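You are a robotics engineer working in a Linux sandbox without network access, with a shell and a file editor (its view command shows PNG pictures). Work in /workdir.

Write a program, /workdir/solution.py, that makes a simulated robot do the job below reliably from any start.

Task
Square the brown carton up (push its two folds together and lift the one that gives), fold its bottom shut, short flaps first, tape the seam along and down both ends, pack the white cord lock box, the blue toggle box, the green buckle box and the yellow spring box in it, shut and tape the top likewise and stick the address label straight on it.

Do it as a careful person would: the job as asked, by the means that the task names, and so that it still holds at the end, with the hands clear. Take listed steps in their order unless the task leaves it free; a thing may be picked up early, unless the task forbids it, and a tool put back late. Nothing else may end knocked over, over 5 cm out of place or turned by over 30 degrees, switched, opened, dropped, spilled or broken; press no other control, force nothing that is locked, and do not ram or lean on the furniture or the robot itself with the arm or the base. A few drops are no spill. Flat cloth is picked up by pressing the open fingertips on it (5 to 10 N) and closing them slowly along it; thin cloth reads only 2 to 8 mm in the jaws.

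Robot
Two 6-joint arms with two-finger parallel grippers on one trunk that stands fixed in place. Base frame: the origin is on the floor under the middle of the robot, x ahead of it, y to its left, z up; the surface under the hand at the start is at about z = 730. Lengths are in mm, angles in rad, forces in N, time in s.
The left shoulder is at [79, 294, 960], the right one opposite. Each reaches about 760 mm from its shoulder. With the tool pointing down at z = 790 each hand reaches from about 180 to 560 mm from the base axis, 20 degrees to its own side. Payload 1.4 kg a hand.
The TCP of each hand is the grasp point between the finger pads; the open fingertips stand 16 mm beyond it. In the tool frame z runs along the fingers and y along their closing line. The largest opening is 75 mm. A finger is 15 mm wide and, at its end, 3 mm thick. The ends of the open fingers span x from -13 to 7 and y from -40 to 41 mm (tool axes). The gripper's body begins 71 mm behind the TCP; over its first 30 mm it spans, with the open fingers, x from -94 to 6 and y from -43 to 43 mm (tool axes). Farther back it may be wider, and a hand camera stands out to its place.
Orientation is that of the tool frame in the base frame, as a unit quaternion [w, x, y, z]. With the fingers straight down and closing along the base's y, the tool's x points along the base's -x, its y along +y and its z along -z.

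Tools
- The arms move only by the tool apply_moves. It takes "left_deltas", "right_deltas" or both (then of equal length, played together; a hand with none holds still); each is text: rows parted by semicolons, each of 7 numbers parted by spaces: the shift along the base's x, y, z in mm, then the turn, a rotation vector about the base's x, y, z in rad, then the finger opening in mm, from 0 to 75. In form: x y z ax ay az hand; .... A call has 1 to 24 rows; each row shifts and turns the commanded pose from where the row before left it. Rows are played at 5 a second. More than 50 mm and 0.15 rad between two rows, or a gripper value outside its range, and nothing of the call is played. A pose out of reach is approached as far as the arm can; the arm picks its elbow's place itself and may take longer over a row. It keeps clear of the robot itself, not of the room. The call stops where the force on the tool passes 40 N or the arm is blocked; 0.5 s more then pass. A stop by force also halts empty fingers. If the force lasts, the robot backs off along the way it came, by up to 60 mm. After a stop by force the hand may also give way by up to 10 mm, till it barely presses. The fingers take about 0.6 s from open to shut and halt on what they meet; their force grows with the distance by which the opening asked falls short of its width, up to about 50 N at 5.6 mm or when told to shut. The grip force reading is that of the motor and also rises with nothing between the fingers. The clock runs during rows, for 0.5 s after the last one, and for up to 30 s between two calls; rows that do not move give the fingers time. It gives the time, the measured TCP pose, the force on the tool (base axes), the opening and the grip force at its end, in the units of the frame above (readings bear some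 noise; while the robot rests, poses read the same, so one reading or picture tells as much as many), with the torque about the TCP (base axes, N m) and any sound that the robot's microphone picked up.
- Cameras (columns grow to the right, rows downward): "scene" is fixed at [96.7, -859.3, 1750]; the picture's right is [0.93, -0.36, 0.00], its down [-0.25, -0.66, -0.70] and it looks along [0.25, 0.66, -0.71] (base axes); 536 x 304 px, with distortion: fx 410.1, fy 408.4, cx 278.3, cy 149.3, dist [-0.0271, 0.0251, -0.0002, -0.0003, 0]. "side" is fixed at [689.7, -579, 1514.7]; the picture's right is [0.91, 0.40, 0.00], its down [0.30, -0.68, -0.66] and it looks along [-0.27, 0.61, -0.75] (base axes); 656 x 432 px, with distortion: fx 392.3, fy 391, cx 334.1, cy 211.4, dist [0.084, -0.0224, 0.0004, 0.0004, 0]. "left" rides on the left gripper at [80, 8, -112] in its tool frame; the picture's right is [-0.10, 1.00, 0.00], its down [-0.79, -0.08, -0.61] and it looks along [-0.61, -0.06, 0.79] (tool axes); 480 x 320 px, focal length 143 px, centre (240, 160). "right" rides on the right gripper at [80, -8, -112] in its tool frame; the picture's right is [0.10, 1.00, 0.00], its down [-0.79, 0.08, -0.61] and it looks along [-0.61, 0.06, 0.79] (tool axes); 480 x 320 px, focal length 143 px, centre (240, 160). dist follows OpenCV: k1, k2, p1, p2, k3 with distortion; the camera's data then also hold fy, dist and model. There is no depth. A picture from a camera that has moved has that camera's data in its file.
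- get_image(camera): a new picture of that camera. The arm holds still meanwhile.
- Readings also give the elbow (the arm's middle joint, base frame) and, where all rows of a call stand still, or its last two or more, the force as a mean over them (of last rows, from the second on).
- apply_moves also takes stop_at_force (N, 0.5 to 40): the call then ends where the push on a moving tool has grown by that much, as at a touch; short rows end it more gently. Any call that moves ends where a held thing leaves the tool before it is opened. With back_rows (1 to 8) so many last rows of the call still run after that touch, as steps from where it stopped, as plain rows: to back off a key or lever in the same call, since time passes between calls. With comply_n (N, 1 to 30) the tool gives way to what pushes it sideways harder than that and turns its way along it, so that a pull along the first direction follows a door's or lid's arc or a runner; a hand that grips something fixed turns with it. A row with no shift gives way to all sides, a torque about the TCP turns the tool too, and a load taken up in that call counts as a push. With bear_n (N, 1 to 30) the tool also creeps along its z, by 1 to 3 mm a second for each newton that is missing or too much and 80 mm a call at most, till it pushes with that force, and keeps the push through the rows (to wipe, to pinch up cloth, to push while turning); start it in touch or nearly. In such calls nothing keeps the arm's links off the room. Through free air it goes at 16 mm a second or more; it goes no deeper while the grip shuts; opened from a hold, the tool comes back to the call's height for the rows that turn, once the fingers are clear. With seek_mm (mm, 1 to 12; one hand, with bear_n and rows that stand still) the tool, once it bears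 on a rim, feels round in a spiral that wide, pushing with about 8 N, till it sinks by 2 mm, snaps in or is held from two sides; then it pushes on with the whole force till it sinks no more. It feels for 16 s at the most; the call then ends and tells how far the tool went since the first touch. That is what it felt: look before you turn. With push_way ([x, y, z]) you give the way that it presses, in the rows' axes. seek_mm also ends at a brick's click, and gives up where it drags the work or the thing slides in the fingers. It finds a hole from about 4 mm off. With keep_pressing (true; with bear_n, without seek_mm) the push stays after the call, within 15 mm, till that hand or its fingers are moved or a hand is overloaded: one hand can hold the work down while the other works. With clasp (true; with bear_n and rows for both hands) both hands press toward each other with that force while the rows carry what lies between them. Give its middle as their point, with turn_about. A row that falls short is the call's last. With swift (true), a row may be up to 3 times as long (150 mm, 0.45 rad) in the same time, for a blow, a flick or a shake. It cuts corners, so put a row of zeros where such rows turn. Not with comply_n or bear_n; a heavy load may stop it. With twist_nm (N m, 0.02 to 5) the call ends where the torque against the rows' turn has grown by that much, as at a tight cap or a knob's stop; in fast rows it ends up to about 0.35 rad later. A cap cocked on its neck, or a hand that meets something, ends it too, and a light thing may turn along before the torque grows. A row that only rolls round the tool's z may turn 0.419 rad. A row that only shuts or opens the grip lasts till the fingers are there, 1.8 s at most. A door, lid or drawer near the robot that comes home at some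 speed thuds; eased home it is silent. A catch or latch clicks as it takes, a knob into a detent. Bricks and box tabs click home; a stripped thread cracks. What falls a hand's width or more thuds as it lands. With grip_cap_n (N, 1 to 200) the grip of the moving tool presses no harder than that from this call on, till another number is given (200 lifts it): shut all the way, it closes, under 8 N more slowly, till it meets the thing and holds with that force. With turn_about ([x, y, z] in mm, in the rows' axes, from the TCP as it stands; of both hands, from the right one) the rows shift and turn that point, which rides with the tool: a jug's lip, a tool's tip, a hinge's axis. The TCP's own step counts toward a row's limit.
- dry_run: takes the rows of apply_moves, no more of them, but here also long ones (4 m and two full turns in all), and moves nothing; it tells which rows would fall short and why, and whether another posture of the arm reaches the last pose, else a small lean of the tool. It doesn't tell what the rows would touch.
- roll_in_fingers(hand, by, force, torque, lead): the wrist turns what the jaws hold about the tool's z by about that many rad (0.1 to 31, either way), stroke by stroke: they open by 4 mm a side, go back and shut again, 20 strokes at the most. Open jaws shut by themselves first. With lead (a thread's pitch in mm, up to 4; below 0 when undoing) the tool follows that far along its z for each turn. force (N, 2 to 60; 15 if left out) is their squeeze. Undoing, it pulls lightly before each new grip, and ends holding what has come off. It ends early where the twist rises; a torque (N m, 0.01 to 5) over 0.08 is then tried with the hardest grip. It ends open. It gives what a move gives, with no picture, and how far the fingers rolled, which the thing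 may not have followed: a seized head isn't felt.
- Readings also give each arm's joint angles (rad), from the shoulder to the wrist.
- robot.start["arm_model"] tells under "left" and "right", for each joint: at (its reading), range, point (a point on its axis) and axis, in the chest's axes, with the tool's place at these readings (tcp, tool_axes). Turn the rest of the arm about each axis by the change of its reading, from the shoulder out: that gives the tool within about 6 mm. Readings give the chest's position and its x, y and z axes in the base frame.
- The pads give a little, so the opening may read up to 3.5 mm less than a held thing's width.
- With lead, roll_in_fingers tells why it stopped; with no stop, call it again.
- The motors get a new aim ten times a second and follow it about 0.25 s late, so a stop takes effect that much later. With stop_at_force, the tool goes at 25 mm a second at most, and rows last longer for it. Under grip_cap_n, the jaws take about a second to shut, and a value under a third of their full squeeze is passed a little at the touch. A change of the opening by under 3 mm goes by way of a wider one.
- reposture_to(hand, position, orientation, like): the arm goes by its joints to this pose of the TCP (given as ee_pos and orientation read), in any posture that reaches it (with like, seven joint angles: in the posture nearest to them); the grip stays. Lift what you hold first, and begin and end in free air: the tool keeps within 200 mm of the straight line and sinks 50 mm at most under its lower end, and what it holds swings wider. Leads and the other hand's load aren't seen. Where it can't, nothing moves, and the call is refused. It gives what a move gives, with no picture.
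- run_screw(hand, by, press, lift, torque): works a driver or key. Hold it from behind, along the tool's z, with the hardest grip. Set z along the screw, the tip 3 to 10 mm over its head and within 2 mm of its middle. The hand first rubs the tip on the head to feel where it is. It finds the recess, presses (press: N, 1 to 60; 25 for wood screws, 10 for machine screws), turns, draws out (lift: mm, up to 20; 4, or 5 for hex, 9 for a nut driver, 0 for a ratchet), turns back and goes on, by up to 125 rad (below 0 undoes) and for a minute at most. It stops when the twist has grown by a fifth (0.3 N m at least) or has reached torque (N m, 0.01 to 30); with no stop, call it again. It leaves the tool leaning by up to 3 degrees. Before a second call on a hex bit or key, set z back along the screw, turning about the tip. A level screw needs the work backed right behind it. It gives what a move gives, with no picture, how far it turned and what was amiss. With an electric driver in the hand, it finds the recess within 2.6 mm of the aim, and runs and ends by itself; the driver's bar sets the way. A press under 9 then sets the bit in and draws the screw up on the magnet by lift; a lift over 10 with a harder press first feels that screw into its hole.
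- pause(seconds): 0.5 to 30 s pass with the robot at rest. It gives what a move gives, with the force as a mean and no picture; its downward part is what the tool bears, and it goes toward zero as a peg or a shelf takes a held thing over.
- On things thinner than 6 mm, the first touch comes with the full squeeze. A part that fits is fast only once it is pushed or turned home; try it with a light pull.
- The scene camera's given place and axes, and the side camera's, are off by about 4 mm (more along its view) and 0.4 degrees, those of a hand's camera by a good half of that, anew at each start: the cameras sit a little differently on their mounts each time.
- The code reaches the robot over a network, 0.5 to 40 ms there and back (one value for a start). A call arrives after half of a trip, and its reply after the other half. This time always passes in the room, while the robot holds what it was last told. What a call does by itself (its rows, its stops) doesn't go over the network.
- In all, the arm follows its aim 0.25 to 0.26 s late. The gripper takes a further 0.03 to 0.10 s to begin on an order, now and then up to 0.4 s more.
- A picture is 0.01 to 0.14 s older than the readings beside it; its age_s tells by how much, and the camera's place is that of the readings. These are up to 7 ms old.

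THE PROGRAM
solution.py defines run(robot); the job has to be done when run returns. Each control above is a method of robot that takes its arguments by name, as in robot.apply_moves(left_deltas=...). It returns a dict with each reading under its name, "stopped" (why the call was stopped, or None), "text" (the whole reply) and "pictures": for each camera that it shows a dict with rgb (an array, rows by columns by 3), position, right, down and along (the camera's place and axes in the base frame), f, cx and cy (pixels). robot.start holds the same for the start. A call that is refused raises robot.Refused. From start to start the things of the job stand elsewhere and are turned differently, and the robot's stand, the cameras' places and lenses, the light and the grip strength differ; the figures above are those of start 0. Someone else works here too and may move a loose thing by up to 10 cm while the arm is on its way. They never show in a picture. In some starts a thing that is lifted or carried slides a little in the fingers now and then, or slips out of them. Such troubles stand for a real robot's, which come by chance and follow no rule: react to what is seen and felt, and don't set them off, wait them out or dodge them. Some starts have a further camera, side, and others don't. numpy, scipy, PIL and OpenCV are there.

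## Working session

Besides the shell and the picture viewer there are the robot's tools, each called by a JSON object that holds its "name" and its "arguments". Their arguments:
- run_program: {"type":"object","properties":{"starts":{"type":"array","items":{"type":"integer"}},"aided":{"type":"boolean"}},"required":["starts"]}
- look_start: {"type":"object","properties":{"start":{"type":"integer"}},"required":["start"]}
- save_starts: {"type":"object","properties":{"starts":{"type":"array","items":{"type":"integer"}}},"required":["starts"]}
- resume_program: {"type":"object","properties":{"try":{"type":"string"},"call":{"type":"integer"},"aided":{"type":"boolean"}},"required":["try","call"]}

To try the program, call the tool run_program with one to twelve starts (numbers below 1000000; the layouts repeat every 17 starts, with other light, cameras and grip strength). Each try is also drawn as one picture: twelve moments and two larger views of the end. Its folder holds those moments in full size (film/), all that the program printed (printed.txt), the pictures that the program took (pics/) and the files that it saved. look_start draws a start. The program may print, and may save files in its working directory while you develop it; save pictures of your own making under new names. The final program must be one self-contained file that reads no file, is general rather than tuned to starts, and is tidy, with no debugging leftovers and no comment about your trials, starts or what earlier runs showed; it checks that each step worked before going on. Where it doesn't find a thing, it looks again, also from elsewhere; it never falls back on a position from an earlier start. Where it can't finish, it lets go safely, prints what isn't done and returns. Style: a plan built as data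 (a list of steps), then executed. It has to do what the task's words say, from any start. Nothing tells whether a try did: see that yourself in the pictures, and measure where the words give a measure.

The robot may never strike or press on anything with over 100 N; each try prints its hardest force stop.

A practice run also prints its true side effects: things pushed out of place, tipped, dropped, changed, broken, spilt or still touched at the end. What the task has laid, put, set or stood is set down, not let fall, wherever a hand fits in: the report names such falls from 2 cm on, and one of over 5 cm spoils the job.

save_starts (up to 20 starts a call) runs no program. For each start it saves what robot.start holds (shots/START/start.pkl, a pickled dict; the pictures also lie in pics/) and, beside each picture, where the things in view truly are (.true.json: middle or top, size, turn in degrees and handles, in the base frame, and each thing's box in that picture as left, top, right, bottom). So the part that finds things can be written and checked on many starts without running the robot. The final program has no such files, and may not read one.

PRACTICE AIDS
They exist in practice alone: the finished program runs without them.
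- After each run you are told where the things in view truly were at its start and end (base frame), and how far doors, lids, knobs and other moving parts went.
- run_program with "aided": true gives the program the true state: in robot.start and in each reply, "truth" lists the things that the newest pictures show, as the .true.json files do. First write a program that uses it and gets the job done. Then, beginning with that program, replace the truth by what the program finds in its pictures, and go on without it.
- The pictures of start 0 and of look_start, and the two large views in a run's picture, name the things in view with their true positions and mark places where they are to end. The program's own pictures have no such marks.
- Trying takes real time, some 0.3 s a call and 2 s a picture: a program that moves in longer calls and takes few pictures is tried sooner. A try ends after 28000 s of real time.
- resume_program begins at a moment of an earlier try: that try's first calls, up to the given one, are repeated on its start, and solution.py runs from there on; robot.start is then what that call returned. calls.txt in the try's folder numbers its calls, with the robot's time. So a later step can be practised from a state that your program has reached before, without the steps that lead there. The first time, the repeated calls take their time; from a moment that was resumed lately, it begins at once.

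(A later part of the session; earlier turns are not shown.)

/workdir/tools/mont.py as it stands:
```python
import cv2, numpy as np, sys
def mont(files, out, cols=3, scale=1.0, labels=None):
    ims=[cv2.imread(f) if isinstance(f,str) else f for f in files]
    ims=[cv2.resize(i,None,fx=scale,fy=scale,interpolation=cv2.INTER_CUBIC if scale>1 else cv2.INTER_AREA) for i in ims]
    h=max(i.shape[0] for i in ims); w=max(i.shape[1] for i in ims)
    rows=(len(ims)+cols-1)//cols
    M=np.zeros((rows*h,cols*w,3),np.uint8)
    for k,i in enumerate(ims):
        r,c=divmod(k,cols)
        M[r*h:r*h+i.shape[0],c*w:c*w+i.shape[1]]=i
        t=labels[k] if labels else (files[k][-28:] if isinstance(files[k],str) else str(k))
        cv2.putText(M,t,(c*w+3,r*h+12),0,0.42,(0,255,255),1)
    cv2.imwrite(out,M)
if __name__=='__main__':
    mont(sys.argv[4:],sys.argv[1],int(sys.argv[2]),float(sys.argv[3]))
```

View /workdir/v/m1.png

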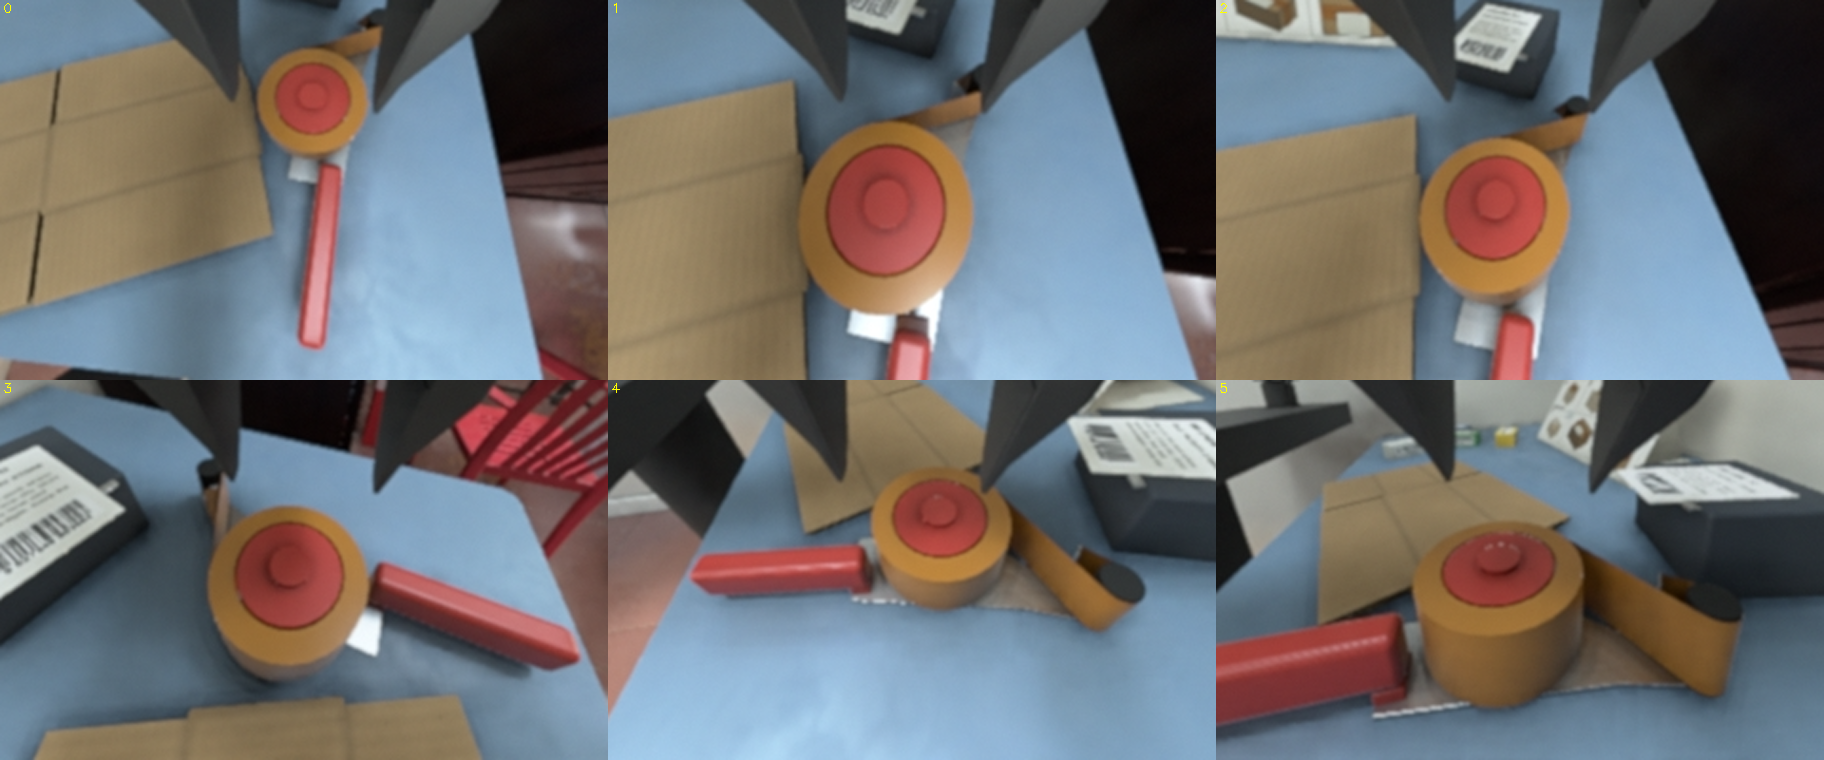

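```bash
cd /workdir; which gcc g++ cc clang; python3 -c "
import importlib,pkgutil
print([m.name for m in pkgutil.iter_modules() if 'site-packages' in str(getattr(m.module_finder,'path',''))])
import cv2,numpy,scipy; print(cv2.__version__,numpy.__version__,scipy.__version__)"
cat > lib0.py <<'EOF'
import numpy as np, cv2, pickle
from scipy.spatial.transform import Rotation as Rot
np.set_printoptions(precision=2, suppress=True, linewidth=200)
UP=np.array([0,0,1.]); rad=np.radians; deg=np.degrees; norm=np.linalg.norm
def A(*v): return np.array(v,float)
def unit(v):
    v=np.asarray(v,float); return v/np.linalg.norm(v)
def q2R(q): return Rot.from_quat([q[1],q[2],q[3],q[0]]).as_matrix()
def rv(v): return Rot.from_rotvec(np.asarray(v,float)).as_matrix()
def lg(R): return Rot.from_matrix(R).as_rotvec()
def hd(a): return A(np.cos(rad(a)),np.sin(rad(a)),0)
def frame_zx(z,x):
    z=unit(z); x=np.asarray(x,float); x=unit(x-z*(x@z)); return np.column_stack([x,np.cross(z,x),z])
def frame_zy(z,y):
    z=unit(z); y=np.asarray(y,float); y=unit(y-z*(y@z)); return np.column_stack([np.cross(y,z),y,z])
DOWN=frame_zx([0,0,-1],[-1,0,0])
SIGN={'left':-1,'right':1}
BASE={'left':A(60,300,960),'right':A(60,-300,960)}
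LO=A(-2.583,-1.536,0.035,-1.536,0.035,-2.059); HI=A(3.019,2.059,3.054,1.536,3.107,2.059)
def Ry(a): c,s=np.cos(a),np.sin(a); return np.array([[c,0,s],[0,1,0],[-s,0,c]])
def Rz(a): c,s=np.cos(a),np.sin(a); return np.array([[c,-s,0],[s,c,0],[0,0,1]])
def Rx(a): c,s=np.cos(a),np.sin(a); return np.array([[1,0,0],[0,c,-s],[0,s,c]])
def fk(h,q,full=False):
    s=SIGN[h]; R=Rz(s*q[0]); P=[BASE[h]]; ax=[s*UP]
    p=BASE[h]+R@A(20,0,0); P.append(p); ax.append(R[:,1]); R=R@Ry(q[1])
    p=p+R@A(0,0,264); P.append(p); ax.append(R[:,1]); R=R@Ry(q[2])
    p=p+R@A(-60,0,245); P.append(p); ax.append(R[:,1]); R=R@Ry(q[3])
    p=p+R@A(0,0,74); P.append(p); ax.append(s*R[:,0]); R=R@Rx(s*(q[4]-np.pi/2))
    P.append(p); ax.append(s*R[:,2]); R=R@Rz(s*q[5]); p=p+R@A(44,0,166.4)
    return (p,R,np.array(P),np.array(ax)) if full else (p,R)
def ik(h,p,R):
    s=SIGN[h]; w=p-R@A(44,0,166.4)-BASE[h]; az=np.arctan2(w[1],w[0]); M=Rz(-az)@R
    b=np.arcsin(np.clip(-M[1,2],-1,1)); ph=np.arctan2(M[0,2],M[2,2]); c=np.arctan2(M[1,0],M[1,1])
    if ph<-.5: ph+=2*np.pi
    r=np.hypot(w[0],w[1])-20-74*np.sin(ph); z=w[2]-74*np.cos(ph); d=np.hypot(r,z); L=np.hypot(245,60)
    ce=(d*d-264**2-L*L)/(2*264*L); e=np.arccos(np.clip(ce,-1,1))
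    q2=np.arctan2(r,z)-np.arctan2(L*np.sin(e),264+L*np.cos(e)); q3=e+np.arctan2(60,245)
    q=A(s*az,q2,q3,ph-q2-q3,s*b+np.pi/2,s*c)
    m=min((q-LO).min(),(HI-q).min(),(264+L-d)/200+.03)-.06
    return q,m
def joints(r,h): return np.delete(np.array(r[h+'_joint angles']),2)
def proj(c,P):
    P=np.asarray(P,float)-c['position']; x=P@c['right']; y=P@c['down']; z=np.maximum(P@c['along'],1); x=x/z; y=y/z
    if 'dist' in c:
        k1,k2,p1,p2,k3=c['dist']; r=x*x+y*y; k=1+k1*r+k2*r*r
        x,y=x*k+2*p1*x*y+p2*(r+2*x*x),y*k+p1*(r+2*y*y)+2*p2*x*y
    return np.stack([c['f']*x+c['cx'],c.get('fy',c['f'])*y+c['cy']],-1)
class Bot:
    def __init__(s,robot,cmd=None):
        s.r=robot; s.last=robot.start; s.n=0; s.quiet=False
        if 'left_ee_pos' not in s.last: s.last=robot.pause(seconds=.5)
        s.cmd=cmd or {h:[*s.pose(h),75. if s.last[h+'_gripper_force']<5 and s.last[h+'_finger_gap']>70 else 0.] for h in('left','right')}
    def pose(s,h): return np.array(s.last[h+'_ee_pos'],float),q2R(s.last[h+'_orientation'])
    def go(s,step=40,turn=0.13,still=0,**kw):
        T={h:kw.pop(h) for h in('left','right') if h in kw}
        T={h:(w if isinstance(w,list) else [w]) for h,w in T.items()}
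        rows={h:[] for h in T}; N=max(len(w) for w in T.values()); cur={h:list(s.cmd[h]) for h in T}
        for i in range(N):
            n=1
            for h,w in T.items():
                p,R,g=w[min(i,len(w)-1)]
                n=max(n,norm(np.array(p)-cur[h][0])/step,norm(lg(R@cur[h][1].T))/turn)
            n=int(np.ceil(n-1e-6))
            for h,w in T.items():
                p,R,g=w[min(i,len(w)-1)]
                d=np.r_[(np.array(p)-cur[h][0])/n,lg(R@cur[h][1].T)/n,g]
                for k in range(1,n+1):
                    q,m=ik(h,cur[h][0]+d[:3]*k,rv(d[3:6]*k)@cur[h][1])
                    if m<0: print('UNREACH',h,i,k,n,p,q,round(m,2)); break
                rows[h]+=[d]*n; cur[h]=[np.array(p,float),R,g]
        for h in T: rows[h]+=[np.r_[np.zeros(6),cur[h][2]]]*still; s.cmd[h]=cur[h]; n=len(rows[h])
        for k in range(0,n,24):
            s.last=s.r.apply_moves(**{h+'_deltas':'; '.join(' '.join('%.5f'%v for v in r) for r in rows[h][k:k+24]) for h in rows},**kw); s.n+=1
            s.extra()
            if s.last['stopped']:
                for h in T: s.cmd[h][:2]=s.pose(h)
                break
        for h in T: s.show(h)
        return s.last
    def extra(s):
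        for l in s.last['text'].split('\n'):
            if not l.startswith(('left_','right_','chest','t:')) and 'joints allow' not in l: print('  !!',l)
    def jump(s,h,p,R):
        q=Rot.from_matrix(R).as_quat(); s.last=s.r.reposture_to(hand=h,position=[float(v) for v in p],orientation=[float(q[i]) for i in(3,0,1,2)]); s.n+=1
        s.cmd[h][:2]=np.array(p,float),R; s.extra(); s.show(h)
    def rel(s,h,d=(0,0,0),g=None,w=(0,0,0)):
        p,R,g0=s.cmd[h]; return (p+np.array(d),rv(w)@R,g0 if g is None else g)
    def show(s,h):
        if s.quiet: return
        p,R=s.pose(h)
        print(' #%d t%.1f'%(s.n,s.last['t']),h[0],'p',p,'err',(p-s.cmd[h][0]).round(1),deg(lg(R@s.cmd[h][1].T)).round(1),'F',s.last[h+'_wrist_force'],'gap',s.last[h+'_finger_gap'])
    def wait(s,t):
        s.last=s.r.pause(seconds=t); s.n+=1; s.extra()
    def pic(s,c,name=None):
        r=s.r.get_image(camera=c); s.n+=1; r['last']=s.last if 'arm_model' not in s.last else {k:v for k,v in s.last.items() if k!='pictures'}; r['cmd']=s.cmd
        pickle.dump(r,open(f'{name or "p%03d"%s.n}.pkl','wb'))
        s.T={t['name'].replace('brown carton ',''):t for t in r.get('truth',[])}
        return r
    def state(s,c='side',name=None):
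        s.pic(c,name); T=s.T
        print(' #%d'%s.n,' '.join(f"{''.join(w[0] for w in n.split()[:2])}={t['now']:.0f}" for n,t in sorted(T.items()) if 'now' in t and 'draw' not in n),{k:T['brown carton'][k] for k in('centre','yaw','tilt')} if 'brown carton' in T else '')
        return T
EOF
python3 - <<'EOF'
from lib0 import *
for i in (0,2,15):
  s=pickle.load(open(f'shots/{i}/start.pkl','rb'))
  for h in SIGN:
    q=np.delete(s['arm_model'][h]['at'],2); p,R=fk(h,q); print(p-s['arm_model'][h]['tcp'],deg(lg(R@np.array(s['arm_model'][h]['tool_axes']))), ik(h,p,R)[0]-q)
print(fk('right',[0.325, 0.421, 1.365, 0.532, 2.447, 0.609]),q2R([0.498, 0.286, 0.797, -0.185]),[571.6, -246.0, 1044.6])
print(fk('left',[0.255, 0.255, 1.908, 0.709, 0.887, -1.087])[0],[393.8,135.6,904.1])
print(fk('right',[-0.342, 0.593, 1.553, 1.0, 0.929, -1.573])[0],[462.8,-375.5,862.5])
EOF
```

```text
['OpenGL', 'PIL', 'absl', 'etils', 'fsspec', 'glfw', 'importlib_resources', 'mujoco', 'numpy', 'scipy', 'typing_extensions', 'zipp']
4.12.0 2.3.5 1.16.1
[  0.02  -0.   959.97] [-0.  0. -0.] [ 0. -0. -0.  0.  0.  0.]
[ -0.02   0.   959.91] [ 0.01  0.   -0.  ] [ 0.  0. -0.  0.  0. -0.]
[ -0.02   0.   959.88] [ 0.   -0.01 -0.  ] [ 0. -0.  0. -0.  0.  0.]
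[ -0.     0.01 959.88] [-0.    0.   -0.01] [ 0.  0. -0.  0.  0.  0.]
[  0.04  -0.02 959.91] [-0.  0.  0.] [ 0.  0.  0. -0.  0.  0.]
[ -0.04   0.06 959.92] [0.   0.01 0.  ] [-0.  0. -0.  0.  0. -0.]
(array([ 571.52, -245.55, 1044.96]), array([[-0.34,  0.64,  0.69],
       [ 0.27,  0.77, -0.58],
       [-0.9 , -0.01, -0.43]])) [[-0.34  0.64  0.69]
 [ 0.27  0.77 -0.58]
 [-0.9  -0.01 -0.44]] [571.6, -246.0, 1044.6]
[393.58 135.61 903.66] [393.8, 135.6, 904.1]
[ 462.96 -375.12  862.36] [462.8, -375.5, 862.5]which: no gcc in (/usr/local/sbin:/usr/local/bin:/usr/sbin:/usr/bin:/sbin:/bin)
which: no g++ in (/usr/local/sbin:/usr/local/bin:/usr/sbin:/usr/bin:/sbin:/bin)
which: no cc in (/usr/local/sbin:/usr/local/bin:/usr/sbin:/usr/bin:/sbin:/bin)
which: no clang in (/usr/local/sbin:/usr/local/bin:/usr/sbin:/usr/bin:/sbin:/bin)
```

```bash
cd /workdir
cat > solution.py <<'EOF'
import sys,os
sys.path.insert(0,'/workdir')
from lib0 import *
def run(robot):
    b=Bot(robot)
    T={t['name'].replace('brown carton ',''):t for t in robot.start['truth']}
    ex=unit(A(*T['back top flap']['centre'])-T['back bottom flap']['centre']); ey=np.cross(UP,ex)
    lf=A(*T['left wall']['centre'])+ey*75; lf[2]=730; rf=lf-ey*370
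    RL=frame_zy(-UP-ey*1.0,ey); RR=frame_zy(-UP+ey*0.7,ey)
    tip=lambda p,R,g=0:(p-R[:,2]*16,R,g)
    b.go(left=tip(lf+ey*25+UP*40,RL),right=tip(rf-ey*25+UP*40,RR),still=2)
    b.pic('left'); b.pic('right')
    b.go(left=tip(lf+ey*25-UP*15,RL),stop_at_force=5)
    b.go(right=tip(rf-ey*25-UP*15,RR),stop_at_force=5)
    b.state()
    b.go(left=b.rel('left',-ey*25+UP*1),step=10)
    b.go(right=b.rel('right',ey*20+UP*1),step=10)
    b.state()
    for k in range(4):
        b.go(right=b.rel('right',ey*7),step=10)
        b.state()
    for k in range(4):
        b.go(right=b.rel('right',ey*4+UP*12),step=10)
        b.state()
EOF
```

```text
(no output)
```

{"name": "run_program", "arguments": {"starts": [4], "aided": true}}

```text
start 4: the program ran to its end; ended at 17 s after 25 calls; force stops 0; side effects: none; picture: runs/006_start4/film.png
truly, at the start (base frame, mm): white cord lock box middle [525.0, 378.0, 748.0], turned 149.0 degrees; brown carton inside top [408.0, 23.0, 808.0], turned -90.0 degrees; blue toggle box middle [325.0, 371.0, 748.0], turned -108.0 degrees; green buckle box middle [616.0, 167.0, 748.0], turned -173.0 degrees; yellow spring box middle [493.0, 209.0, 748.0], turned 143.0 degrees; address label middle [643.0, -357.0, 805.0], turned -90.0 degrees; brown carton back bottom flap middle [364.0, -127.0, 741.0], turned to 0.0 degrees (shut 90.0, open 0.0); brown carton left bottom flap middle [368.0, 58.0, 738.0], turned to 0.0 degrees (shut 90.0, open 0.0); brown carton front bottom flap middle [364.0, 23.0, 732.0], turned to 0.0 degrees (shut 90.0, open 0.0); brown carton right bottom flap middle [368.0, -162.0, 734.0], turned to -0.0 degrees (shut 90.0, open 0.0); brown carton left wall middle [448.0, 58.0, 738.0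], turned to 2.0 degrees (shut 90.0, open 0.0); brown carton back wall middle [448.0, -127.0, 741.0], turned to 178.0 degrees (shut 90.0, open 0.0); brown carton right wall middle [448.0, -162.0, 734.0], turned to 2.0 degrees (shut 90.0, open 0.0); brown carton left top flap middle [528.0, 58.0, 738.0], turned to 0.0 degrees (shut 90.0, open 0.0); brown carton front top flap middle [532.0, 23.0, 732.0], turned to 0.0 degrees (shut 90.0, open 0.0); brown carton back top flap middle [532.0, -127.0, 741.0], turned to 0.0 degrees (shut 90.0, open 0.0)
truly, at the end (base frame, mm): brown carton middle [447.0, 46.0, 732.0], turned -90.0 degrees; white cord lock box middle [525.0, 378.0, 748.0], turned 149.0 degrees; brown carton inside top [407.0, 46.0, 808.0], turned -90.0 degrees; blue toggle box middle [325.0, 371.0, 748.0], turned -108.0 degrees; green buckle box middle [616.0, 167.0, 748.0], turned -173.0 degrees; yellow spring box middle [493.0, 209.0, 748.0], turned 143.0 degrees; address label middle [643.0, -357.0, 805.0], turned -90.0 degrees; brown carton left wall middle [447.0, 81.0, 738.0], turned to 2.0 degrees (shut 90.0, open 0.0); brown carton right wall middle [445.0, -140.0, 734.0], turned to 2.0 degrees (shut 90.0, open 0.0); brown carton left bottom flap middle [367.0, 81.0, 738.0], turned to 0.0 degrees (shut 90.0, open 0.0); brown carton left top flap middle [527.0, 80.0, 738.0], turned to 0.0 degrees (shut 90.0, open 0.0); brown carton back wall middle [446.0, -104.0, 741.0], turned to 178.0 degrees (shut 90.0, open 0.0); brown carton right bottom flap middle [365.0, -139.0, 734.0], turned to -0.0 degrees (shut 90.0, open 0.0); brown carton front bottom flap middle [363.0, 46.0, 732.0], turned to 0.0 degrees (shut 90.0, open 0.0); brown carton front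 top flap middle [530.0, 45.0, 732.0], turned to 0.0 degrees (shut 90.0, open 0.0); brown carton back top flap middle [529.0, -105.0, 741.0], turned to 0.0 degrees (shut 90.0, open 0.0)
truly, parts that move: brown carton back bottom flap turns from 90 (shut) to 0 (open) degrees: 0 at the start, 0 to 0 on the way, 0 at the end; brown carton left bottom flap turns from 90 (shut) to 0 (open) degrees: 0 at the start, 0 to 0 on the way, 0 at the end; brown carton front bottom flap turns from 90 (shut) to 0 (open) degrees: 0 at the start, 0 to 0 on the way, 0 at the end; brown carton right bottom flap turns from 90 (shut) to 0 (open) degrees: -0 at the start, -0 to -0 on the way, -0 at the end; brown carton left wall turns from 90 (shut) to 0 (open) degrees: 2 at the start, 2 to 2 on the way, 2 at the end; brown carton back wall turns from 90 (shut) to 0 (open) degrees: 178 at the start, 178 to 178 on the way, 178 at the end; brown carton right wall turns from 90 (shut) to 0 (open) degrees: 2 at the start, 2 to 2 on the way, 2 at the end; brown carton left top flap turns from 90 (shut) to 0 (open) degrees: 0 at the start, 0 to 0 on the way, 0 at the end
g as the tool got
 #4 t4.8 l p [445.4 166.2 761.9] err [0. 0. 0.] [0. 0. 0.] F [0.9, -0.7, 1.3] gap 0.1
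  !! stopped in row 2 (right hand): the force on the tool changed by as much as was asked; the commanded pose now lies on the row's line, as far along as the tool got
 #5 t7.8 r p [ 452.2 -272.2  747.6] err [0. 0. 0.] [0. 0. 0.] F [1.0, 0.7, 0.1] gap 0.0
 #6 bt=0 bw=178 fb=0 lb=0 lt=0 lw=2 rb=-0 rt=-0 rw=2 {'centre': [448.0, 23.0, 732.0], 'yaw': -90.0, 'tilt': 0}
 #7 t8.9 l p [445.3 143.5 761.1] err [-0.1  2.3 -1.8] [-0.2  0.3  0. ] F [0.7, 0.1, -0.7] gap 0.1
 #8 t10.0 r p [ 454.9 -256.5  747.6] err [ 2.7 -4.3 -1. ] [-0.6 -0.4  0.1] F [1.1, -0.5, 0.6] gap 0.0
 #9 bt=0 bw=178 fb=0 ft=0 lb=0 lt=0 lw=2 rb=-0 rw=2 {'centre': [448.0, 23.0, 732.0], 'yaw': -90.0, 'tilt': 0}
 #10 t10.7 r p [ 455.2 -253.6  747.3] err [ 3.  -8.4 -1.3] [-0.8 -0.4 -0.4] F [0.9, -2.9, 2.1] gap 0.0
 #11 bt=0 bw=178 fb=0 ft=0 lb=0 lt=0 lw=2 rb=-0 rw=2 {'centre': [448.0, 23.0, 732.0], 'yaw': -90.0, 'tilt': 0}
 #12 t11.4 r p [ 456.1 -245.7  747.4] err [ 3.9 -7.5 -1.2] [-1.1 -0.7 -0.1] F [0.6, -2.1, 1.5] gap 0.0
 #13 bb=0 bt=0 bw=178 fb=0 lb=0 lt=0 lw=2 rb=-0 rw=2 {'centre': [448.0, 23.0, 732.0], 'yaw': -90.0, 'tilt': 0}
 #14 t12.1 r p [ 456.1 -240.7  747.3] err [ 3.9 -9.5 -1.3] [-1.1 -0.5 -0.3] F [0.3, -0.8, -1.3] gap 0.0
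 #15 bt=0 bw=178 fb=0 ft=0 lb=0 lt=0 lw=2 rb=-0 rw=2 {'centre': [448.0, 27.0, 732.0], 'yaw': -90.0, 'tilt': 0}
 #16 t12.8 r p [ 455.5 -234.7  747. ] err [  3.3 -10.5  -1.6] [-1.1 -0.4 -0.3] F [1.3, -3.8, 2.9] gap 0.0
 #17 bt=0 bw=178 fb=0 ft=0 lb=0 lt=0 lw=2 rb=-0 rw=2 {'centre': [447.0, 33.0, 732.0], 'yaw': -90.0, 'tilt': 0}
 #18 t13.8 r p [ 453.2 -224.8  752.7] err [ 1.  -4.6 -7.9] [-1.  -0.1  0.2] F [0.7, -0.8, -0.2] gap 0.0
 #19 bt=0 bw=178 fb=0 ft=0 lb=0 lt=0 lw=2 rb=-0 rw=2 {'centre': [447.0, 44.0, 732.0], 'yaw': -91.0, 'tilt': 0}
 #20 t14.7 r p [ 453.7 -219.3  764.8] err [ 1.5 -3.1 -7.8] [-0.8 -0.2  0.2] F [1.4, -0.2, 0.0] gap 0.0
 #21 bt=0 bw=178 fb=0 ft=0 lb=0 lt=0 lw=2 rb=-0 rw=2 {'centre': [447.0, 46.0, 732.0], 'yaw': -90.0, 'tilt': 0}
 #22 t15.6 r p [ 452.  -215.8  775.8] err [-0.2 -3.6 -8.8] [-0.8  0.2  0.3] F [1.1, 0.3, -0.2] gap 0.0
 #23 bt=0 bw=178 fb=0 ft=0 lb=0 lt=0 lw=2 rb=-0 rw=2 {'centre': [447.0, 46.0, 732.0], 'yaw': -90.0, 'tilt': 0}
 #24 t16.5 r p [ 450.8 -211.9  786.5] err [ -1.4  -3.7 -10.1] [-0.7  0.5  0.3] F [0.3, 0.1, -0.6] gap 0.0
 #25 bt=0 bw=178 fb=0 ft=0 lb=0 lt=0 lw=2 rb=-0 rw=2 {'centre': [447.0, 46.0, 732.0], 'yaw': -90.0, 'tilt': 0}
```

```bash
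cd /workdir; cat > tools/pv.py <<'EOF'
"""pv.py run out cols zoom half name[:x,y,z]...  -> montage of crops of saved pkl pictures"""
import sys,glob,pickle,cv2,numpy as np
sys.path[:0]=['/workdir','/workdir/tools']
from mont import mont
from lib0 import *
def rundir(r): return sorted(glob.glob(f'/workdir/runs/{int(r):03d}_*'))[0]
def load(r,n): return pickle.load(open(f'{rundir(r)}/{n if not str(n).isdigit() else "p%03d"%int(n)}.pkl','rb'))
def crop(c,P,half,size=480):
    u=proj(c,P); z=(np.array(P)-c['position'])@c['along']; s=size/(2*half*c['f']/z)
    return cv2.warpAffine(c['rgb'][:,:,::-1],np.array([[s,0,size/2-s*u[0]],[0,s,size*.4-s*u[1]]]),(size,int(size*.8)),flags=cv2.INTER_CUBIC)
if __name__=='__main__':
    r,cols,size,half,P=sys.argv[1],int(sys.argv[2]),int(sys.argv[3]),float(sys.argv[4]),[float(v) for v in sys.argv[5].split(',')]
    names=sys.argv[6:] or sorted(f.split('/')[-1][:-4] for f in glob.glob(rundir(r)+'/p*.pkl'))
    ims=[]
    for n in names:
        (k,c),=load(r,n)['pictures'].items()
        ims.append(crop(c,P,half,size) if k in('side','scene') else cv2.resize(c['rgb'][:240,90:390][::-1,::-1,::-1],(size,int(size*.8)),interpolation=cv2.INTER_CUBIC))
    mont(ims,'/workdir/v/m.png',cols,1.0,names)
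EOF
python3 tools/pv.py 6 4 420 280 450,-30,780 2 3 6 17; head -8 runs/006_start4/printed.txt
```

```text
 #1 t2.7 l p [444.4 167.4 782.3] err [-3.6 -1.9  1. ] [0.8 0.5 0. ] F [-1.7, 0.4, 1.1] gap 0.1
 #1 t2.7 r p [ 449.1 -272.   785.9] err [ 1.1 -0.8  2.8] [-0.4 -0.1 -0.1] F [-1.1, 1.2, -0.4] gap 0.0
  !! stopped in row 2 (left hand): the force on the tool changed by as much as was asked; the commanded pose now lies on the row's line, as far along as the tool got
 #4 t4.8 l p [445.4 166.2 761.9] err [0. 0. 0.] [0. 0. 0.] F [0.9, -0.7, 1.3] gap 0.1
  !! stopped in row 2 (right hand): the force on the tool changed by as much as was asked; the commanded pose now lies on the row's line, as far along as the tool got
 #5 t7.8 r p [ 452.2 -272.2  747.6] err [0. 0. 0.] [0. 0. 0.] F [1.0, 0.7, 0.1] gap 0.0
 #6 bt=0 bw=178 fb=0 lb=0 lt=0 lw=2 rb=-0 rt=-0 rw=2 {'centre': [448.0, 23.0, 732.0], 'yaw': -90.0, 'tilt': 0}
 #7 t8.9 l p [445.3 143.5 761.1] err [-0.1  2.3 -1.8] [-0.2  0.3  0. ] F [0.7, 0.1, -0.7] gap 0.1
```

View /workdir/v/m.png

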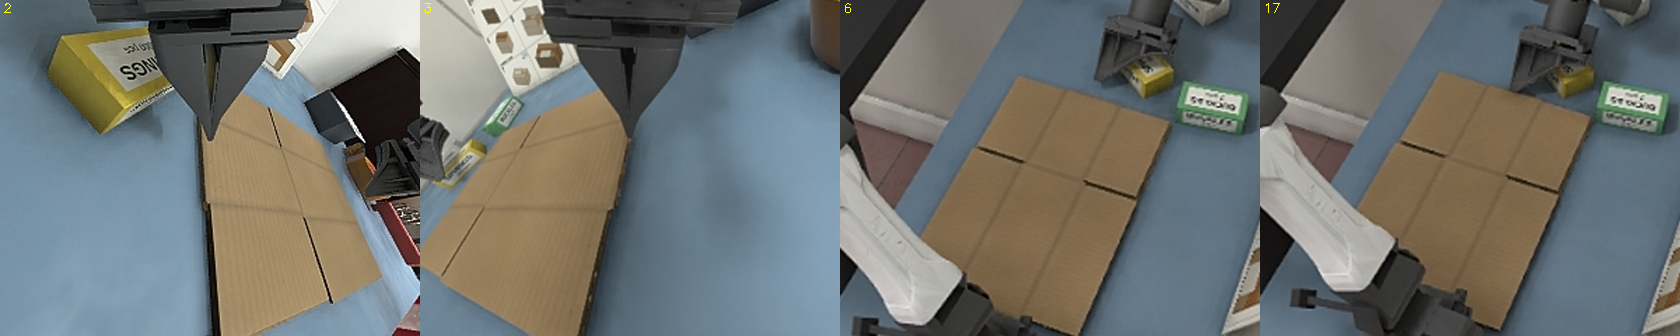

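```bash
cd /workdir; python3 - <<'EOF'
s=open('lib0.py').read()
s=s.replace("""        for h in T: rows[h]+=[np.r_[np.zeros(6),cur[h][2]]]*still; s.cmd[h]=cur[h]; n=len(rows[h])
""","""        old={h:list(s.cmd[h]) for h in T}
        for h in T: rows[h]+=[np.r_[np.zeros(6),cur[h][2]]]*still; s.cmd[h]=cur[h]; n=len(rows[h])
""")
s=s.replace("""                for h in T: s.cmd[h][:2]=s.pose(h)
""","""                for h in T:
                    if "row's line" in s.last['stopped']:
                        j=k+int(s.last['stopped'].split('row ')[1].split()[0])-1; p,R,g=old[h]
                        for d in rows[h][:j]: p=p+d[:3]; R=rv(d[3:6])@R
                        d=rows[h][j]; t=(s.pose(h)[0]-p)@d[:3]/max(d[:3]@d[:3],1e-9)
                        s.cmd[h][:2]=p+t*d[:3],rv(np.clip(t,0,1)*d[3:6])@R
                    else: s.cmd[h][:2]=s.pose(h)
""")
s=s.replace("print('  !!',l)","print('  !!',l.replace('the force on the tool changed by as much as was asked','TOUCH').replace(\"the commanded pose now lies on the row's line, as far along as the tool got\",'line'))")
open('lib0.py','w').write(s)
EOF
cat > solution.py <<'EOF'
import sys,os
sys.path.insert(0,'/workdir')
from lib0 import *
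def run(robot):
    b=Bot(robot)
    T={t['name'].replace('brown carton ',''):t for t in robot.start['truth']}
    ex=unit(A(*T['back top flap']['centre'])-T['back bottom flap']['centre']); ey=np.cross(UP,ex)
    lf=A(*T['left wall']['centre'])+ey*75; lf[2]=730; rf=lf-ey*370
    RL=frame_zy(-UP-ey*1.0,ey); RR=frame_zy(-UP+ey*1.0,ey)
    tip=lambda p,R,g=0:(p-R[:,2]*16,R,g)
    b.go(left=tip(lf+ey*20+UP*40,RL),right=tip(rf-ey*20+UP*40,RR),still=2)
    b.go(left=tip(lf+ey*20-UP*15,RL),stop_at_force=5)
    b.go(right=tip(rf-ey*20-UP*15,RR),stop_at_force=5)
    b.go(left=b.rel('left',-ey*25),right=b.rel('right',ey*25),step=10)
    b.state()
    for k in range(3):
        b.go(right=b.rel('right',ey*10),step=10)
        b.state()
    for k in range(3):
        b.go(right=b.rel('right',ey*5+UP*15),step=10)
        b.state()
EOF
```

```text
(no output)
```

{"name": "run_program", "arguments": {"starts": [1], "aided": true}}

```text
start 1: the program ran to its end; ended at 14 s after 17 calls; force stops 0; side effects: pk carton is still touched; pk carton right is still touched; picture: runs/007_start1/film.png
truly, at the start (base frame, mm): white cord lock box middle [693.0, 300.0, 748.0], turned -23.0 degrees; brown carton inside top [458.0, 123.0, 808.0], turned -90.0 degrees; blue toggle box middle [652.0, 437.0, 748.0], turned -132.0 degrees; green buckle box middle [469.0, 429.0, 748.0], turned -12.0 degrees; yellow spring box middle [538.0, 504.0, 748.0], turned -176.0 degrees; address label middle [693.0, -257.0, 805.0], turned -90.0 degrees; brown carton back bottom flap middle [414.0, -27.0, 741.0], turned to 0.0 degrees (shut 90.0, open 0.0); brown carton front bottom flap middle [414.0, 123.0, 732.0], turned to 0.0 degrees (shut 90.0, open 0.0); brown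 carton back wall middle [498.0, -27.0, 741.0], turned to 178.0 degrees (shut 90.0, open 0.0); brown carton left bottom flap middle [418.0, 158.0, 738.0], turned to 0.0 degrees (shut 90.0, open 0.0); brown carton left wall middle [498.0, 158.0, 738.0], turned to 2.0 degrees (shut 90.0, open 0.0); brown carton back top flap middle [582.0, -27.0, 741.0], turned to 0.0 degrees (shut 90.0, open 0.0); brown carton left top flap middle [578.0, 158.0, 738.0], turned to 0.0 degrees (shut 90.0, open 0.0); brown carton front top flap middle [582.0, 123.0, 732.0], turned to 0.0 degrees (shut 90.0, open 0.0)
truly, at the end (base frame, mm): white cord lock box middle [693.0, 300.0, 748.0], turned -23.0 degrees; brown carton inside top [459.0, 130.0, 814.0], turned -90.0 degrees; blue toggle box middle [652.0, 437.0, 748.0], turned -132.0 degrees; green buckle box middle [469.0, 429.0, 748.0], turned -12.0 degrees; yellow spring box middle [538.0, 504.0, 748.0], turned -176.0 degrees; address label middle [693.0, -257.0, 805.0], turned -90.0 degrees; brown carton right wall middle [500.0, -58.0, 749.0], turned to 2.0 degrees (shut 90.0, open 0.0); brown carton left wall middle [498.0, 162.0, 742.0], turned to 2.0 degrees (shut 90.0, open 0.0); brown carton left top flap middle [578.0, 163.0, 742.0], turned to 0.0 degrees (shut 90.0, open 0.0); brown carton right bottom flap middle [420.0, -59.0, 749.0], turned to -0.0 degrees (shut 90.0, open 0.0); brown carton back wall middle [499.0, -23.0, 753.0], turned to 178.0 degrees (shut 90.0, open 0.0); brown carton left bottom flap middle [418.0, 161.0, 742.0], turned to 0.0 degrees (shut 90.0, open 0.0); brown carton back top flap middle [583.0, -22.0, 753.0], turned to 0.0 degrees (shut 90.0, open 0.0); brown carton front top flap middle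 [582.0, 127.0, 737.0], turned to 0.0 degrees (shut 90.0, open 0.0); brown carton back bottom flap middle [416.0, -23.0, 753.0], turned to 0.0 degrees (shut 90.0, open 0.0); brown carton front bottom flap middle [415.0, 126.0, 737.0], turned to 0.0 degrees (shut 90.0, open 0.0)
truly, parts that move: brown carton back bottom flap turns from 90 (shut) to 0 (open) degrees: 0 at the start, 0 to 0 on the way, 0 at the end; brown carton front bottom flap turns from 90 (shut) to 0 (open) degrees: 0 at the start, 0 to 0 on the way, 0 at the end; brown carton back wall turns from 90 (shut) to 0 (open) degrees: 178 at the start, 178 to 178 on the way, 178 at the end; brown carton left bottom flap turns from 90 (shut) to 0 (open) degrees: 0 at the start, 0 to 0 on the way, 0 at the end; brown carton left wall turns from 90 (shut) to 0 (open) degrees: 2 at the start, 2 to 2 on the way, 2 at the end; brown carton back top flap turns from 90 (shut) to 0 (open) degrees: 0 at the start, 0 to 0 on the way, 0 at the end; brown carton left top flap turns from 90 (shut) to 0 (open) degrees: 0 at the start, 0 to 0 on the way, 0 at the end; brown carton front top flap turns from 90 (shut) to 0 (open) degrees: 0 at the start, 0 to 0 on the way, 0 at the end
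 #1 t2.5 l p [498.5 263.3 782.4] err [ 0.5 -1.   1.1] [ 0.7 -0.1 -0.1] F [-1.9, -0.2, 0.8] gap 0.0
 #1 t2.5 r p [ 498.7 -167.8  783.1] err [0.7 0.5 1.8] [-0.7 -0.3 -0.2] F [-0.7, 0.8, 0.0] gap 0.0
  !! stopped in row 2 (left hand): TOUCH; line
 #2 t5.4 l p [497.3 262.9 743.5] err [-0.7 -1.4  0. ] [-0.   0.7 -0.1] F [-1.0, -0.5, 0.7] gap 0.0
  !! stopped in row 2 (right hand): TOUCH; line
 #3 t8.2 r p [ 498.6 -167.8  747. ] err [0.6 0.5 0. ] [-0.1  0.  -0.4] F [-0.3, 0.6, 1.0] gap 0.0
 #4 t9.3 l p [499.8 248.9 744.1] err [1.8 9.6 0.6] [0.4 0.2 0.9] F [1.9, 4.0, 1.7] gap 0.0
 #4 t9.3 r p [ 500.7 -145.9  747.6] err [ 2.7 -2.6  0.6] [-0.7 -0.4 -0.3] F [0.5, 0.4, 0.5] gap 0.0
 #5 bb=0 bt=0 bw=178 fb=0 ft=0 lb=0 lt=0 lw=2 
 #6 t10.1 r p [ 501.7 -143.5  747.6] err [  3.7 -10.2   0.6] [-0.8  0.1 -1.2] F [1.0, -2.8, 1.2] gap 0.0
 #7 bb=0 bt=0 bw=178 fb=0 ft=0 lb=0 lt=0 lw=2 
 #8 t10.8 r p [ 501.3 -142.4  747.7] err [  3.3 -19.1   0.7] [-1.8  0.6 -2. ] F [-0.1, -7.3, 3.8] gap 0.0
 #9 bb=0 bt=0 bw=178 fb=0 ft=0 lb=0 lt=0 lw=2 
 #10 t11.6 r p [ 501.2 -141.3  747.3] err [  3.2 -28.    0.3] [-2.2  1.4 -2.9] F [-1.3, -9.7, 6.8] gap 0.0
 #11 bb=0 bt=0 bw=178 fb=0 ft=0 lb=0 lt=0 lw=2 
 #12 t12.5 r p [ 501.  -140.5  748.5] err [  3.  -32.2 -13.5] [-4.8  0.6 -2.5] F [1.2, -9.6, 2.1] gap 0.0
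 #13 bb=0 bt=0 bw=178 fb=0 ft=0 lb=0 lt=0 lw=2 
 #14 t13.5 r p [ 501.7 -139.7  753.6] err [  3.7 -36.4 -23.4] [-6.5  0.1 -2.3] F [1.2, -8.5, -0.9] gap 0.0
 #15 bb=0 bt=0 bw=178 fb=0 ft=0 lb=0 lt=0 lw=2 
 #16 t14.4 r p [ 502.7 -138.1  767.6] err [  4.7 -39.8 -24.4] [-7.2  0.1 -2.6] F [1.2, -9.4, -0.7] gap 0.0
 #17 bb=0 bt=0 bw=178 fb=0 ft=0 lb=0 lt=0 lw=2
```

```bash
cd /workdir; cat >> lib0.py <<'EOF'
def resume(robot,run,n):
    import glob
    d=pickle.load(open(glob.glob(f'/workdir/runs/{run:03d}_*')[0]+'/p%03d.pkl'%n,'rb'))
    b=Bot.__new__(Bot); b.r=robot; b.last=d['last']; b.cmd=d['cmd']; b.n=n; b.quiet=False
    b.T={t['name'].replace('brown carton ',''):t for t in d.get('truth',[])}
    return b
EOF
cat > solution.py <<'EOF'
import sys,os
sys.path.insert(0,'/workdir')
from lib0 import *
def run(robot):
    b=resume(robot,7,11); ey=A(0,1,0)
    for k in range(8):
        b.go(left=b.rel('left',-ey*12),right=b.rel('right',ey*10+UP*3),step=10)
        T=b.state()
        if T['left wall']['now']>10: break
EOF
```

```text
(no output)
```

{"name": "resume_program", "arguments": {"try": "007_start1", "call": 11, "aided": true}}

```text
start 1: the program ran to its end; ended at 19 s after 16 calls; force stops 0; side effects: pk carton is still touched; pk carton right is still touched; picture: runs/008_start1/film.png
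truly, at the start (base frame, mm): white cord lock box middle [693.0, 300.0, 748.0], turned -23.0 degrees; brown carton inside top [458.0, 123.0, 808.0], turned -90.0 degrees; blue toggle box middle [652.0, 437.0, 748.0], turned -132.0 degrees; green buckle box middle [469.0, 429.0, 748.0], turned -12.0 degrees; yellow spring box middle [538.0, 504.0, 748.0], turned -176.0 degrees; address label middle [693.0, -257.0, 805.0], turned -90.0 degrees; brown carton back bottom flap middle [414.0, -27.0, 741.0], turned to 0.0 degrees (shut 90.0, open 0.0); brown carton front bottom flap middle [414.0, 123.0, 732.0], turned to 0.0 degrees (shut 90.0, open 0.0); brown carton back wall middle [498.0, -27.0, 741.0], turned to 178.0 degrees (shut 90.0, open 0.0); brown carton left bottom flap middle [418.0, 158.0, 738.0], turned to 0.0 degrees (shut 90.0, open 0.0); brown carton left wall middle [498.0, 158.0, 738.0], turned to 2.0 degrees (shut 90.0, open 0.0); brown carton back top flap middle [582.0, -27.0, 741.0], turned to 0.0 degrees (shut 90.0, open 0.0); brown carton left top flap middle [578.0, 158.0, 738.0], turned to 0.0 degrees (shut 90.0, open 0.0); brown carton front top flap middle [582.0, 123.0, 732.0], turned to 0.0 degrees (shut 90.0, open 0.0)
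truly, at the end (base frame, mm): white cord lock box middle [693.0, 300.0, 748.0], turned -23.0 degrees; brown carton inside top [472.0, 129.0, 809.0], turned -93.0 degrees; blue toggle box middle [652.0, 437.0, 748.0], turned -132.0 degrees; green buckle box middle [469.0, 429.0, 748.0], turned -12.0 degrees; yellow spring box middle [538.0, 504.0, 748.0], turned -176.0 degrees; address label middle [693.0, -257.0, 805.0], turned -90.0 degrees; brown carton right wall middle [503.0, -58.0, 734.0], turned to 2.0 degrees (shut 90.0, open 0.0); brown carton left wall middle [514.0, 162.0, 738.0], turned to 2.0 degrees (shut 90.0, open 0.0); brown carton left top flap middle [593.0, 158.0, 738.0], turned to 0.0 degrees (shut 90.0, open 0.0); brown carton right bottom flap middle [423.0, -53.0, 734.0], turned to -0.0 degrees (shut 90.0, open 0.0); brown carton back wall middle [504.0, -22.0, 741.0], turned to 178.0 degrees (shut 90.0, open 0.0); brown carton left bottom flap middle [434.0, 166.0, 738.0], turned to 0.0 degrees (shut 90.0, open 0.0); brown carton back top flap middle [588.0, -27.0, 741.0], turned to 0.0 degrees (shut 90.0, open 0.0); brown carton front top flap middle [596.0, 123.0, 732.0], turned to 0.1 degrees (shut 90.0, open 0.0); brown carton back bottom flap middle [421.0, -18.0, 741.0], turned to 0.0 degrees (shut 90.0, open 0.0); brown carton front bottom flap middle [428.0, 132.0, 732.0], turned to 0.0 degrees (shut 90.0, open 0.0)
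truly, parts that move: brown carton back bottom flap turns from 90 (shut) to 0 (open) degrees: 0 at the start, 0 to 0 on the way, 0 at the end; brown carton front bottom flap turns from 90 (shut) to 0 (open) degrees: 0 at the start, 0 to 0 on the way, 0 at the end; brown carton back wall turns from 90 (shut) to 0 (open) degrees: 178 at the start, 178 to 178 on the way, 178 at the end; brown carton left bottom flap turns from 90 (shut) to 0 (open) degrees: 0 at the start, 0 to 0 on the way, 0 at the end; brown carton left wall turns from 90 (shut) to 0 (open) degrees: 2 at the start, 2 to 2 on the way, 2 at the end; brown carton back top flap turns from 90 (shut) to 0 (open) degrees: 0 at the start, 0 to 0 on the way, 0 at the end; brown carton left top flap turns from 90 (shut) to 0 (open) degrees: 0 at the start, 0 to 0 on the way, 0 at the end; brown carton front top flap turns from 90 (shut) to 0 (open) degrees: 0 at the start, 0 to 0.1 on the way, 0.1 at the end
 #12 t12.5 l p [500. 247. 744.] err [ 2.  19.7  0.5] [1.1 0.3 1.5] F [1.7, 6.9, 4.6] gap 0.0
 #12 t12.5 r p [ 501.1 -140.1  747.9] err [  3.1 -36.8  -2.1] [-4.1  1.5 -3.1] F [-1.1, -11.3, 5.9] gap 0.1
 #13 bb=0 bt=0 bw=178 fb=0 ft=0 lb=0 lt=0 lw=2 
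 #14 t13.5 l p [502.6 245.9 744.3] err [ 4.6 30.6  0.8] [ 2.5 -0.2  1.9] F [0.1, 8.8, 3.8] gap 0.0
 #14 t13.5 r p [ 501.1 -138.7  748.2] err [  3.1 -45.4  -4.8] [-5.7  1.9 -3.6] F [-1.6, -13.1, 5.6] gap 0.1
 #15 bb=0 bt=0 bw=178 fb=0 ft=0 lb=0 lt=0 lw=2 
 #16 t14.4 l p [507.4 244.5 744.5] err [ 9.4 41.2  1. ] [ 4.  -1.2  2.4] F [0.5, 11.3, 5.4] gap 0.0
 #16 t14.4 r p [ 500.8 -137.4  748.3] err [  2.8 -54.1  -7.7] [-7.1  2.2 -4.2] F [-2.1, -16.3, 7.1] gap 0.1
 #17 bb=0 bt=0 bw=178 fb=0 ft=0 lb=0 lt=0 lw=2 
 #18 t15.4 l p [508.6 242.9 745.1] err [10.6 51.6  1.6] [ 5.7 -1.4  2.8] F [0.4, 15.1, 6.2] gap 0.0
 #18 t15.4 r p [ 500.7 -136.2  748.5] err [  2.7 -62.9 -10.5] [-8.7  2.6 -4.8] F [-3.7, -17.9, 6.7] gap 0.1
 #19 bb=0 bt=0 bw=178 fb=0 ft=0 lb=0 lt=0 lw=2 
 #20 t16.3 l p [510.3 241.4 744.9] err [12.3 62.1  1.4] [ 7.3 -1.6  3.4] F [-1.1, 17.1, 8.4] gap 0.0
 #20 t16.3 r p [ 500.7 -135.   748.6] err [  2.7 -71.7 -13.4] [-10.5   2.7  -5.1] F [-3.7, -19.8, 8.3] gap 0.1
 #21 bb=0 bt=0 bw=178 fb=0 ft=0 lb=0 lt=0 lw=2 
 #22 t17.3 l p [512.6 239.9 745.1] err [14.6 72.6  1.6] [ 9.2 -1.7  4. ] F [-0.8, 19.3, 9.0] gap 0.0
 #22 t17.3 r p [ 500.6 -133.7  748.9] err [  2.6 -80.4 -16.1] [-12.1   3.1  -5.6] F [-4.4, -21.5, 9.0] gap 0.1
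 #23 bb=0 bt=0 bw=178 fb=0 ft=0 lb=0 lt=0 lw=2 
 #24 t18.2 l p [515.  238.3 745.1] err [17.  83.   1.6] [10.8 -1.9  4.8] F [-1.5, 21.9, 10.7] gap 0.0
 #24 t18.2 r p [ 500.7 -132.4  748.8] err [  2.7 -89.1 -19.2] [-13.7   3.3  -5.9] F [-4.9, -21.9, 10.2] gap 0.1
 #25 bb=0 bt=0 bw=178 fb=0 ft=0 lb=0 lt=0 lw=2 
 #26 t19.2 l p [521.6 236.5 745.9] err [23.6 93.2  2.4] [12.7 -3.   5.6] F [0.4, 23.7, 9.9] gap 0.0
 #26 t19.2 r p [ 500.3 -130.9  748.9] err [  2.3 -97.6 -22.1] [-16.    3.5  -6. ] F [-5.4, -23.8, 7.7] gap 0.1
 #27 bb=0 bt=0 bw=178 fb=0 ft=0 lb=0 lt=0 lw=2
```

```bash
cd /workdir; cat > solution.py <<'EOF'
import sys,os
sys.path.insert(0,'/workdir')
from lib0 import *
def run(robot):
    b=Bot(robot); b.quiet=True; b.extra=lambda:0
    T={t['name'].replace('brown carton ',''):t for t in robot.start['truth']}
    tip=lambda p,R,g=0:(p-R[:,2]*16,R,g)
    for tl,tr,dl,dr in [(0,0,0,0),(45,45,0,6),(45,45,4,6),(30,-10,0,0),(45,30,0,9),(-10,-10,0,0),(-10,30,0,4)]:
        ex=unit(A(*T['left top flap']['centre'])-T['left bottom flap']['centre']); ey=np.cross(UP,ex)
        lf=A(*T['left wall']['centre'])+ey*75; lf[2]=730; rf=lf-ey*370
        RL=frame_zy(-UP-ey*np.tan(rad(tl)),ey); RR=frame_zy(-UP+ey*np.tan(rad(tr)),ey)
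        b.go(left=tip(lf+ey*25+UP*30,RL),right=tip(rf-ey*25+UP*30,RR),still=2)
        b.go(left=tip(lf+ey*25-UP*15,RL),stop_at_force=4)
        b.go(right=tip(rf-ey*25-UP*15,RR),stop_at_force=4)
        zl,zr=b.pose('left')[0][2],b.pose('right')[0][2]
        b.go(left=b.rel('left',-ey*5+UP*dl),right=b.rel('right',ey*5+UP*dr))
        b.go(left=b.rel('left',-ey*65),right=b.rel('right',ey*65),step=10)
        print(tl,tr,dl,dr,'touch',zl,zr,'push',b.pose('left')[0],b.pose('right')[0],b.last['right_wrist_force'])
        b.go(right=b.rel('right',UP*55),step=15)
        print('   lift',b.pose('left')[0],b.pose('right')[0],b.last['right_wrist_force'])
        T=b.state()
        if T['left wall']['now']>4: break
        b.go(right=b.rel('right',-UP*50),step=15)
        b.go(left=b.rel('left',ey*70),right=b.rel('right',-ey*70))
        b.go(left=b.rel('left',UP*40),right=b.rel('right',UP*40))
        b.pic('side'); T=b.T
EOF
```

```text
(no output)
```

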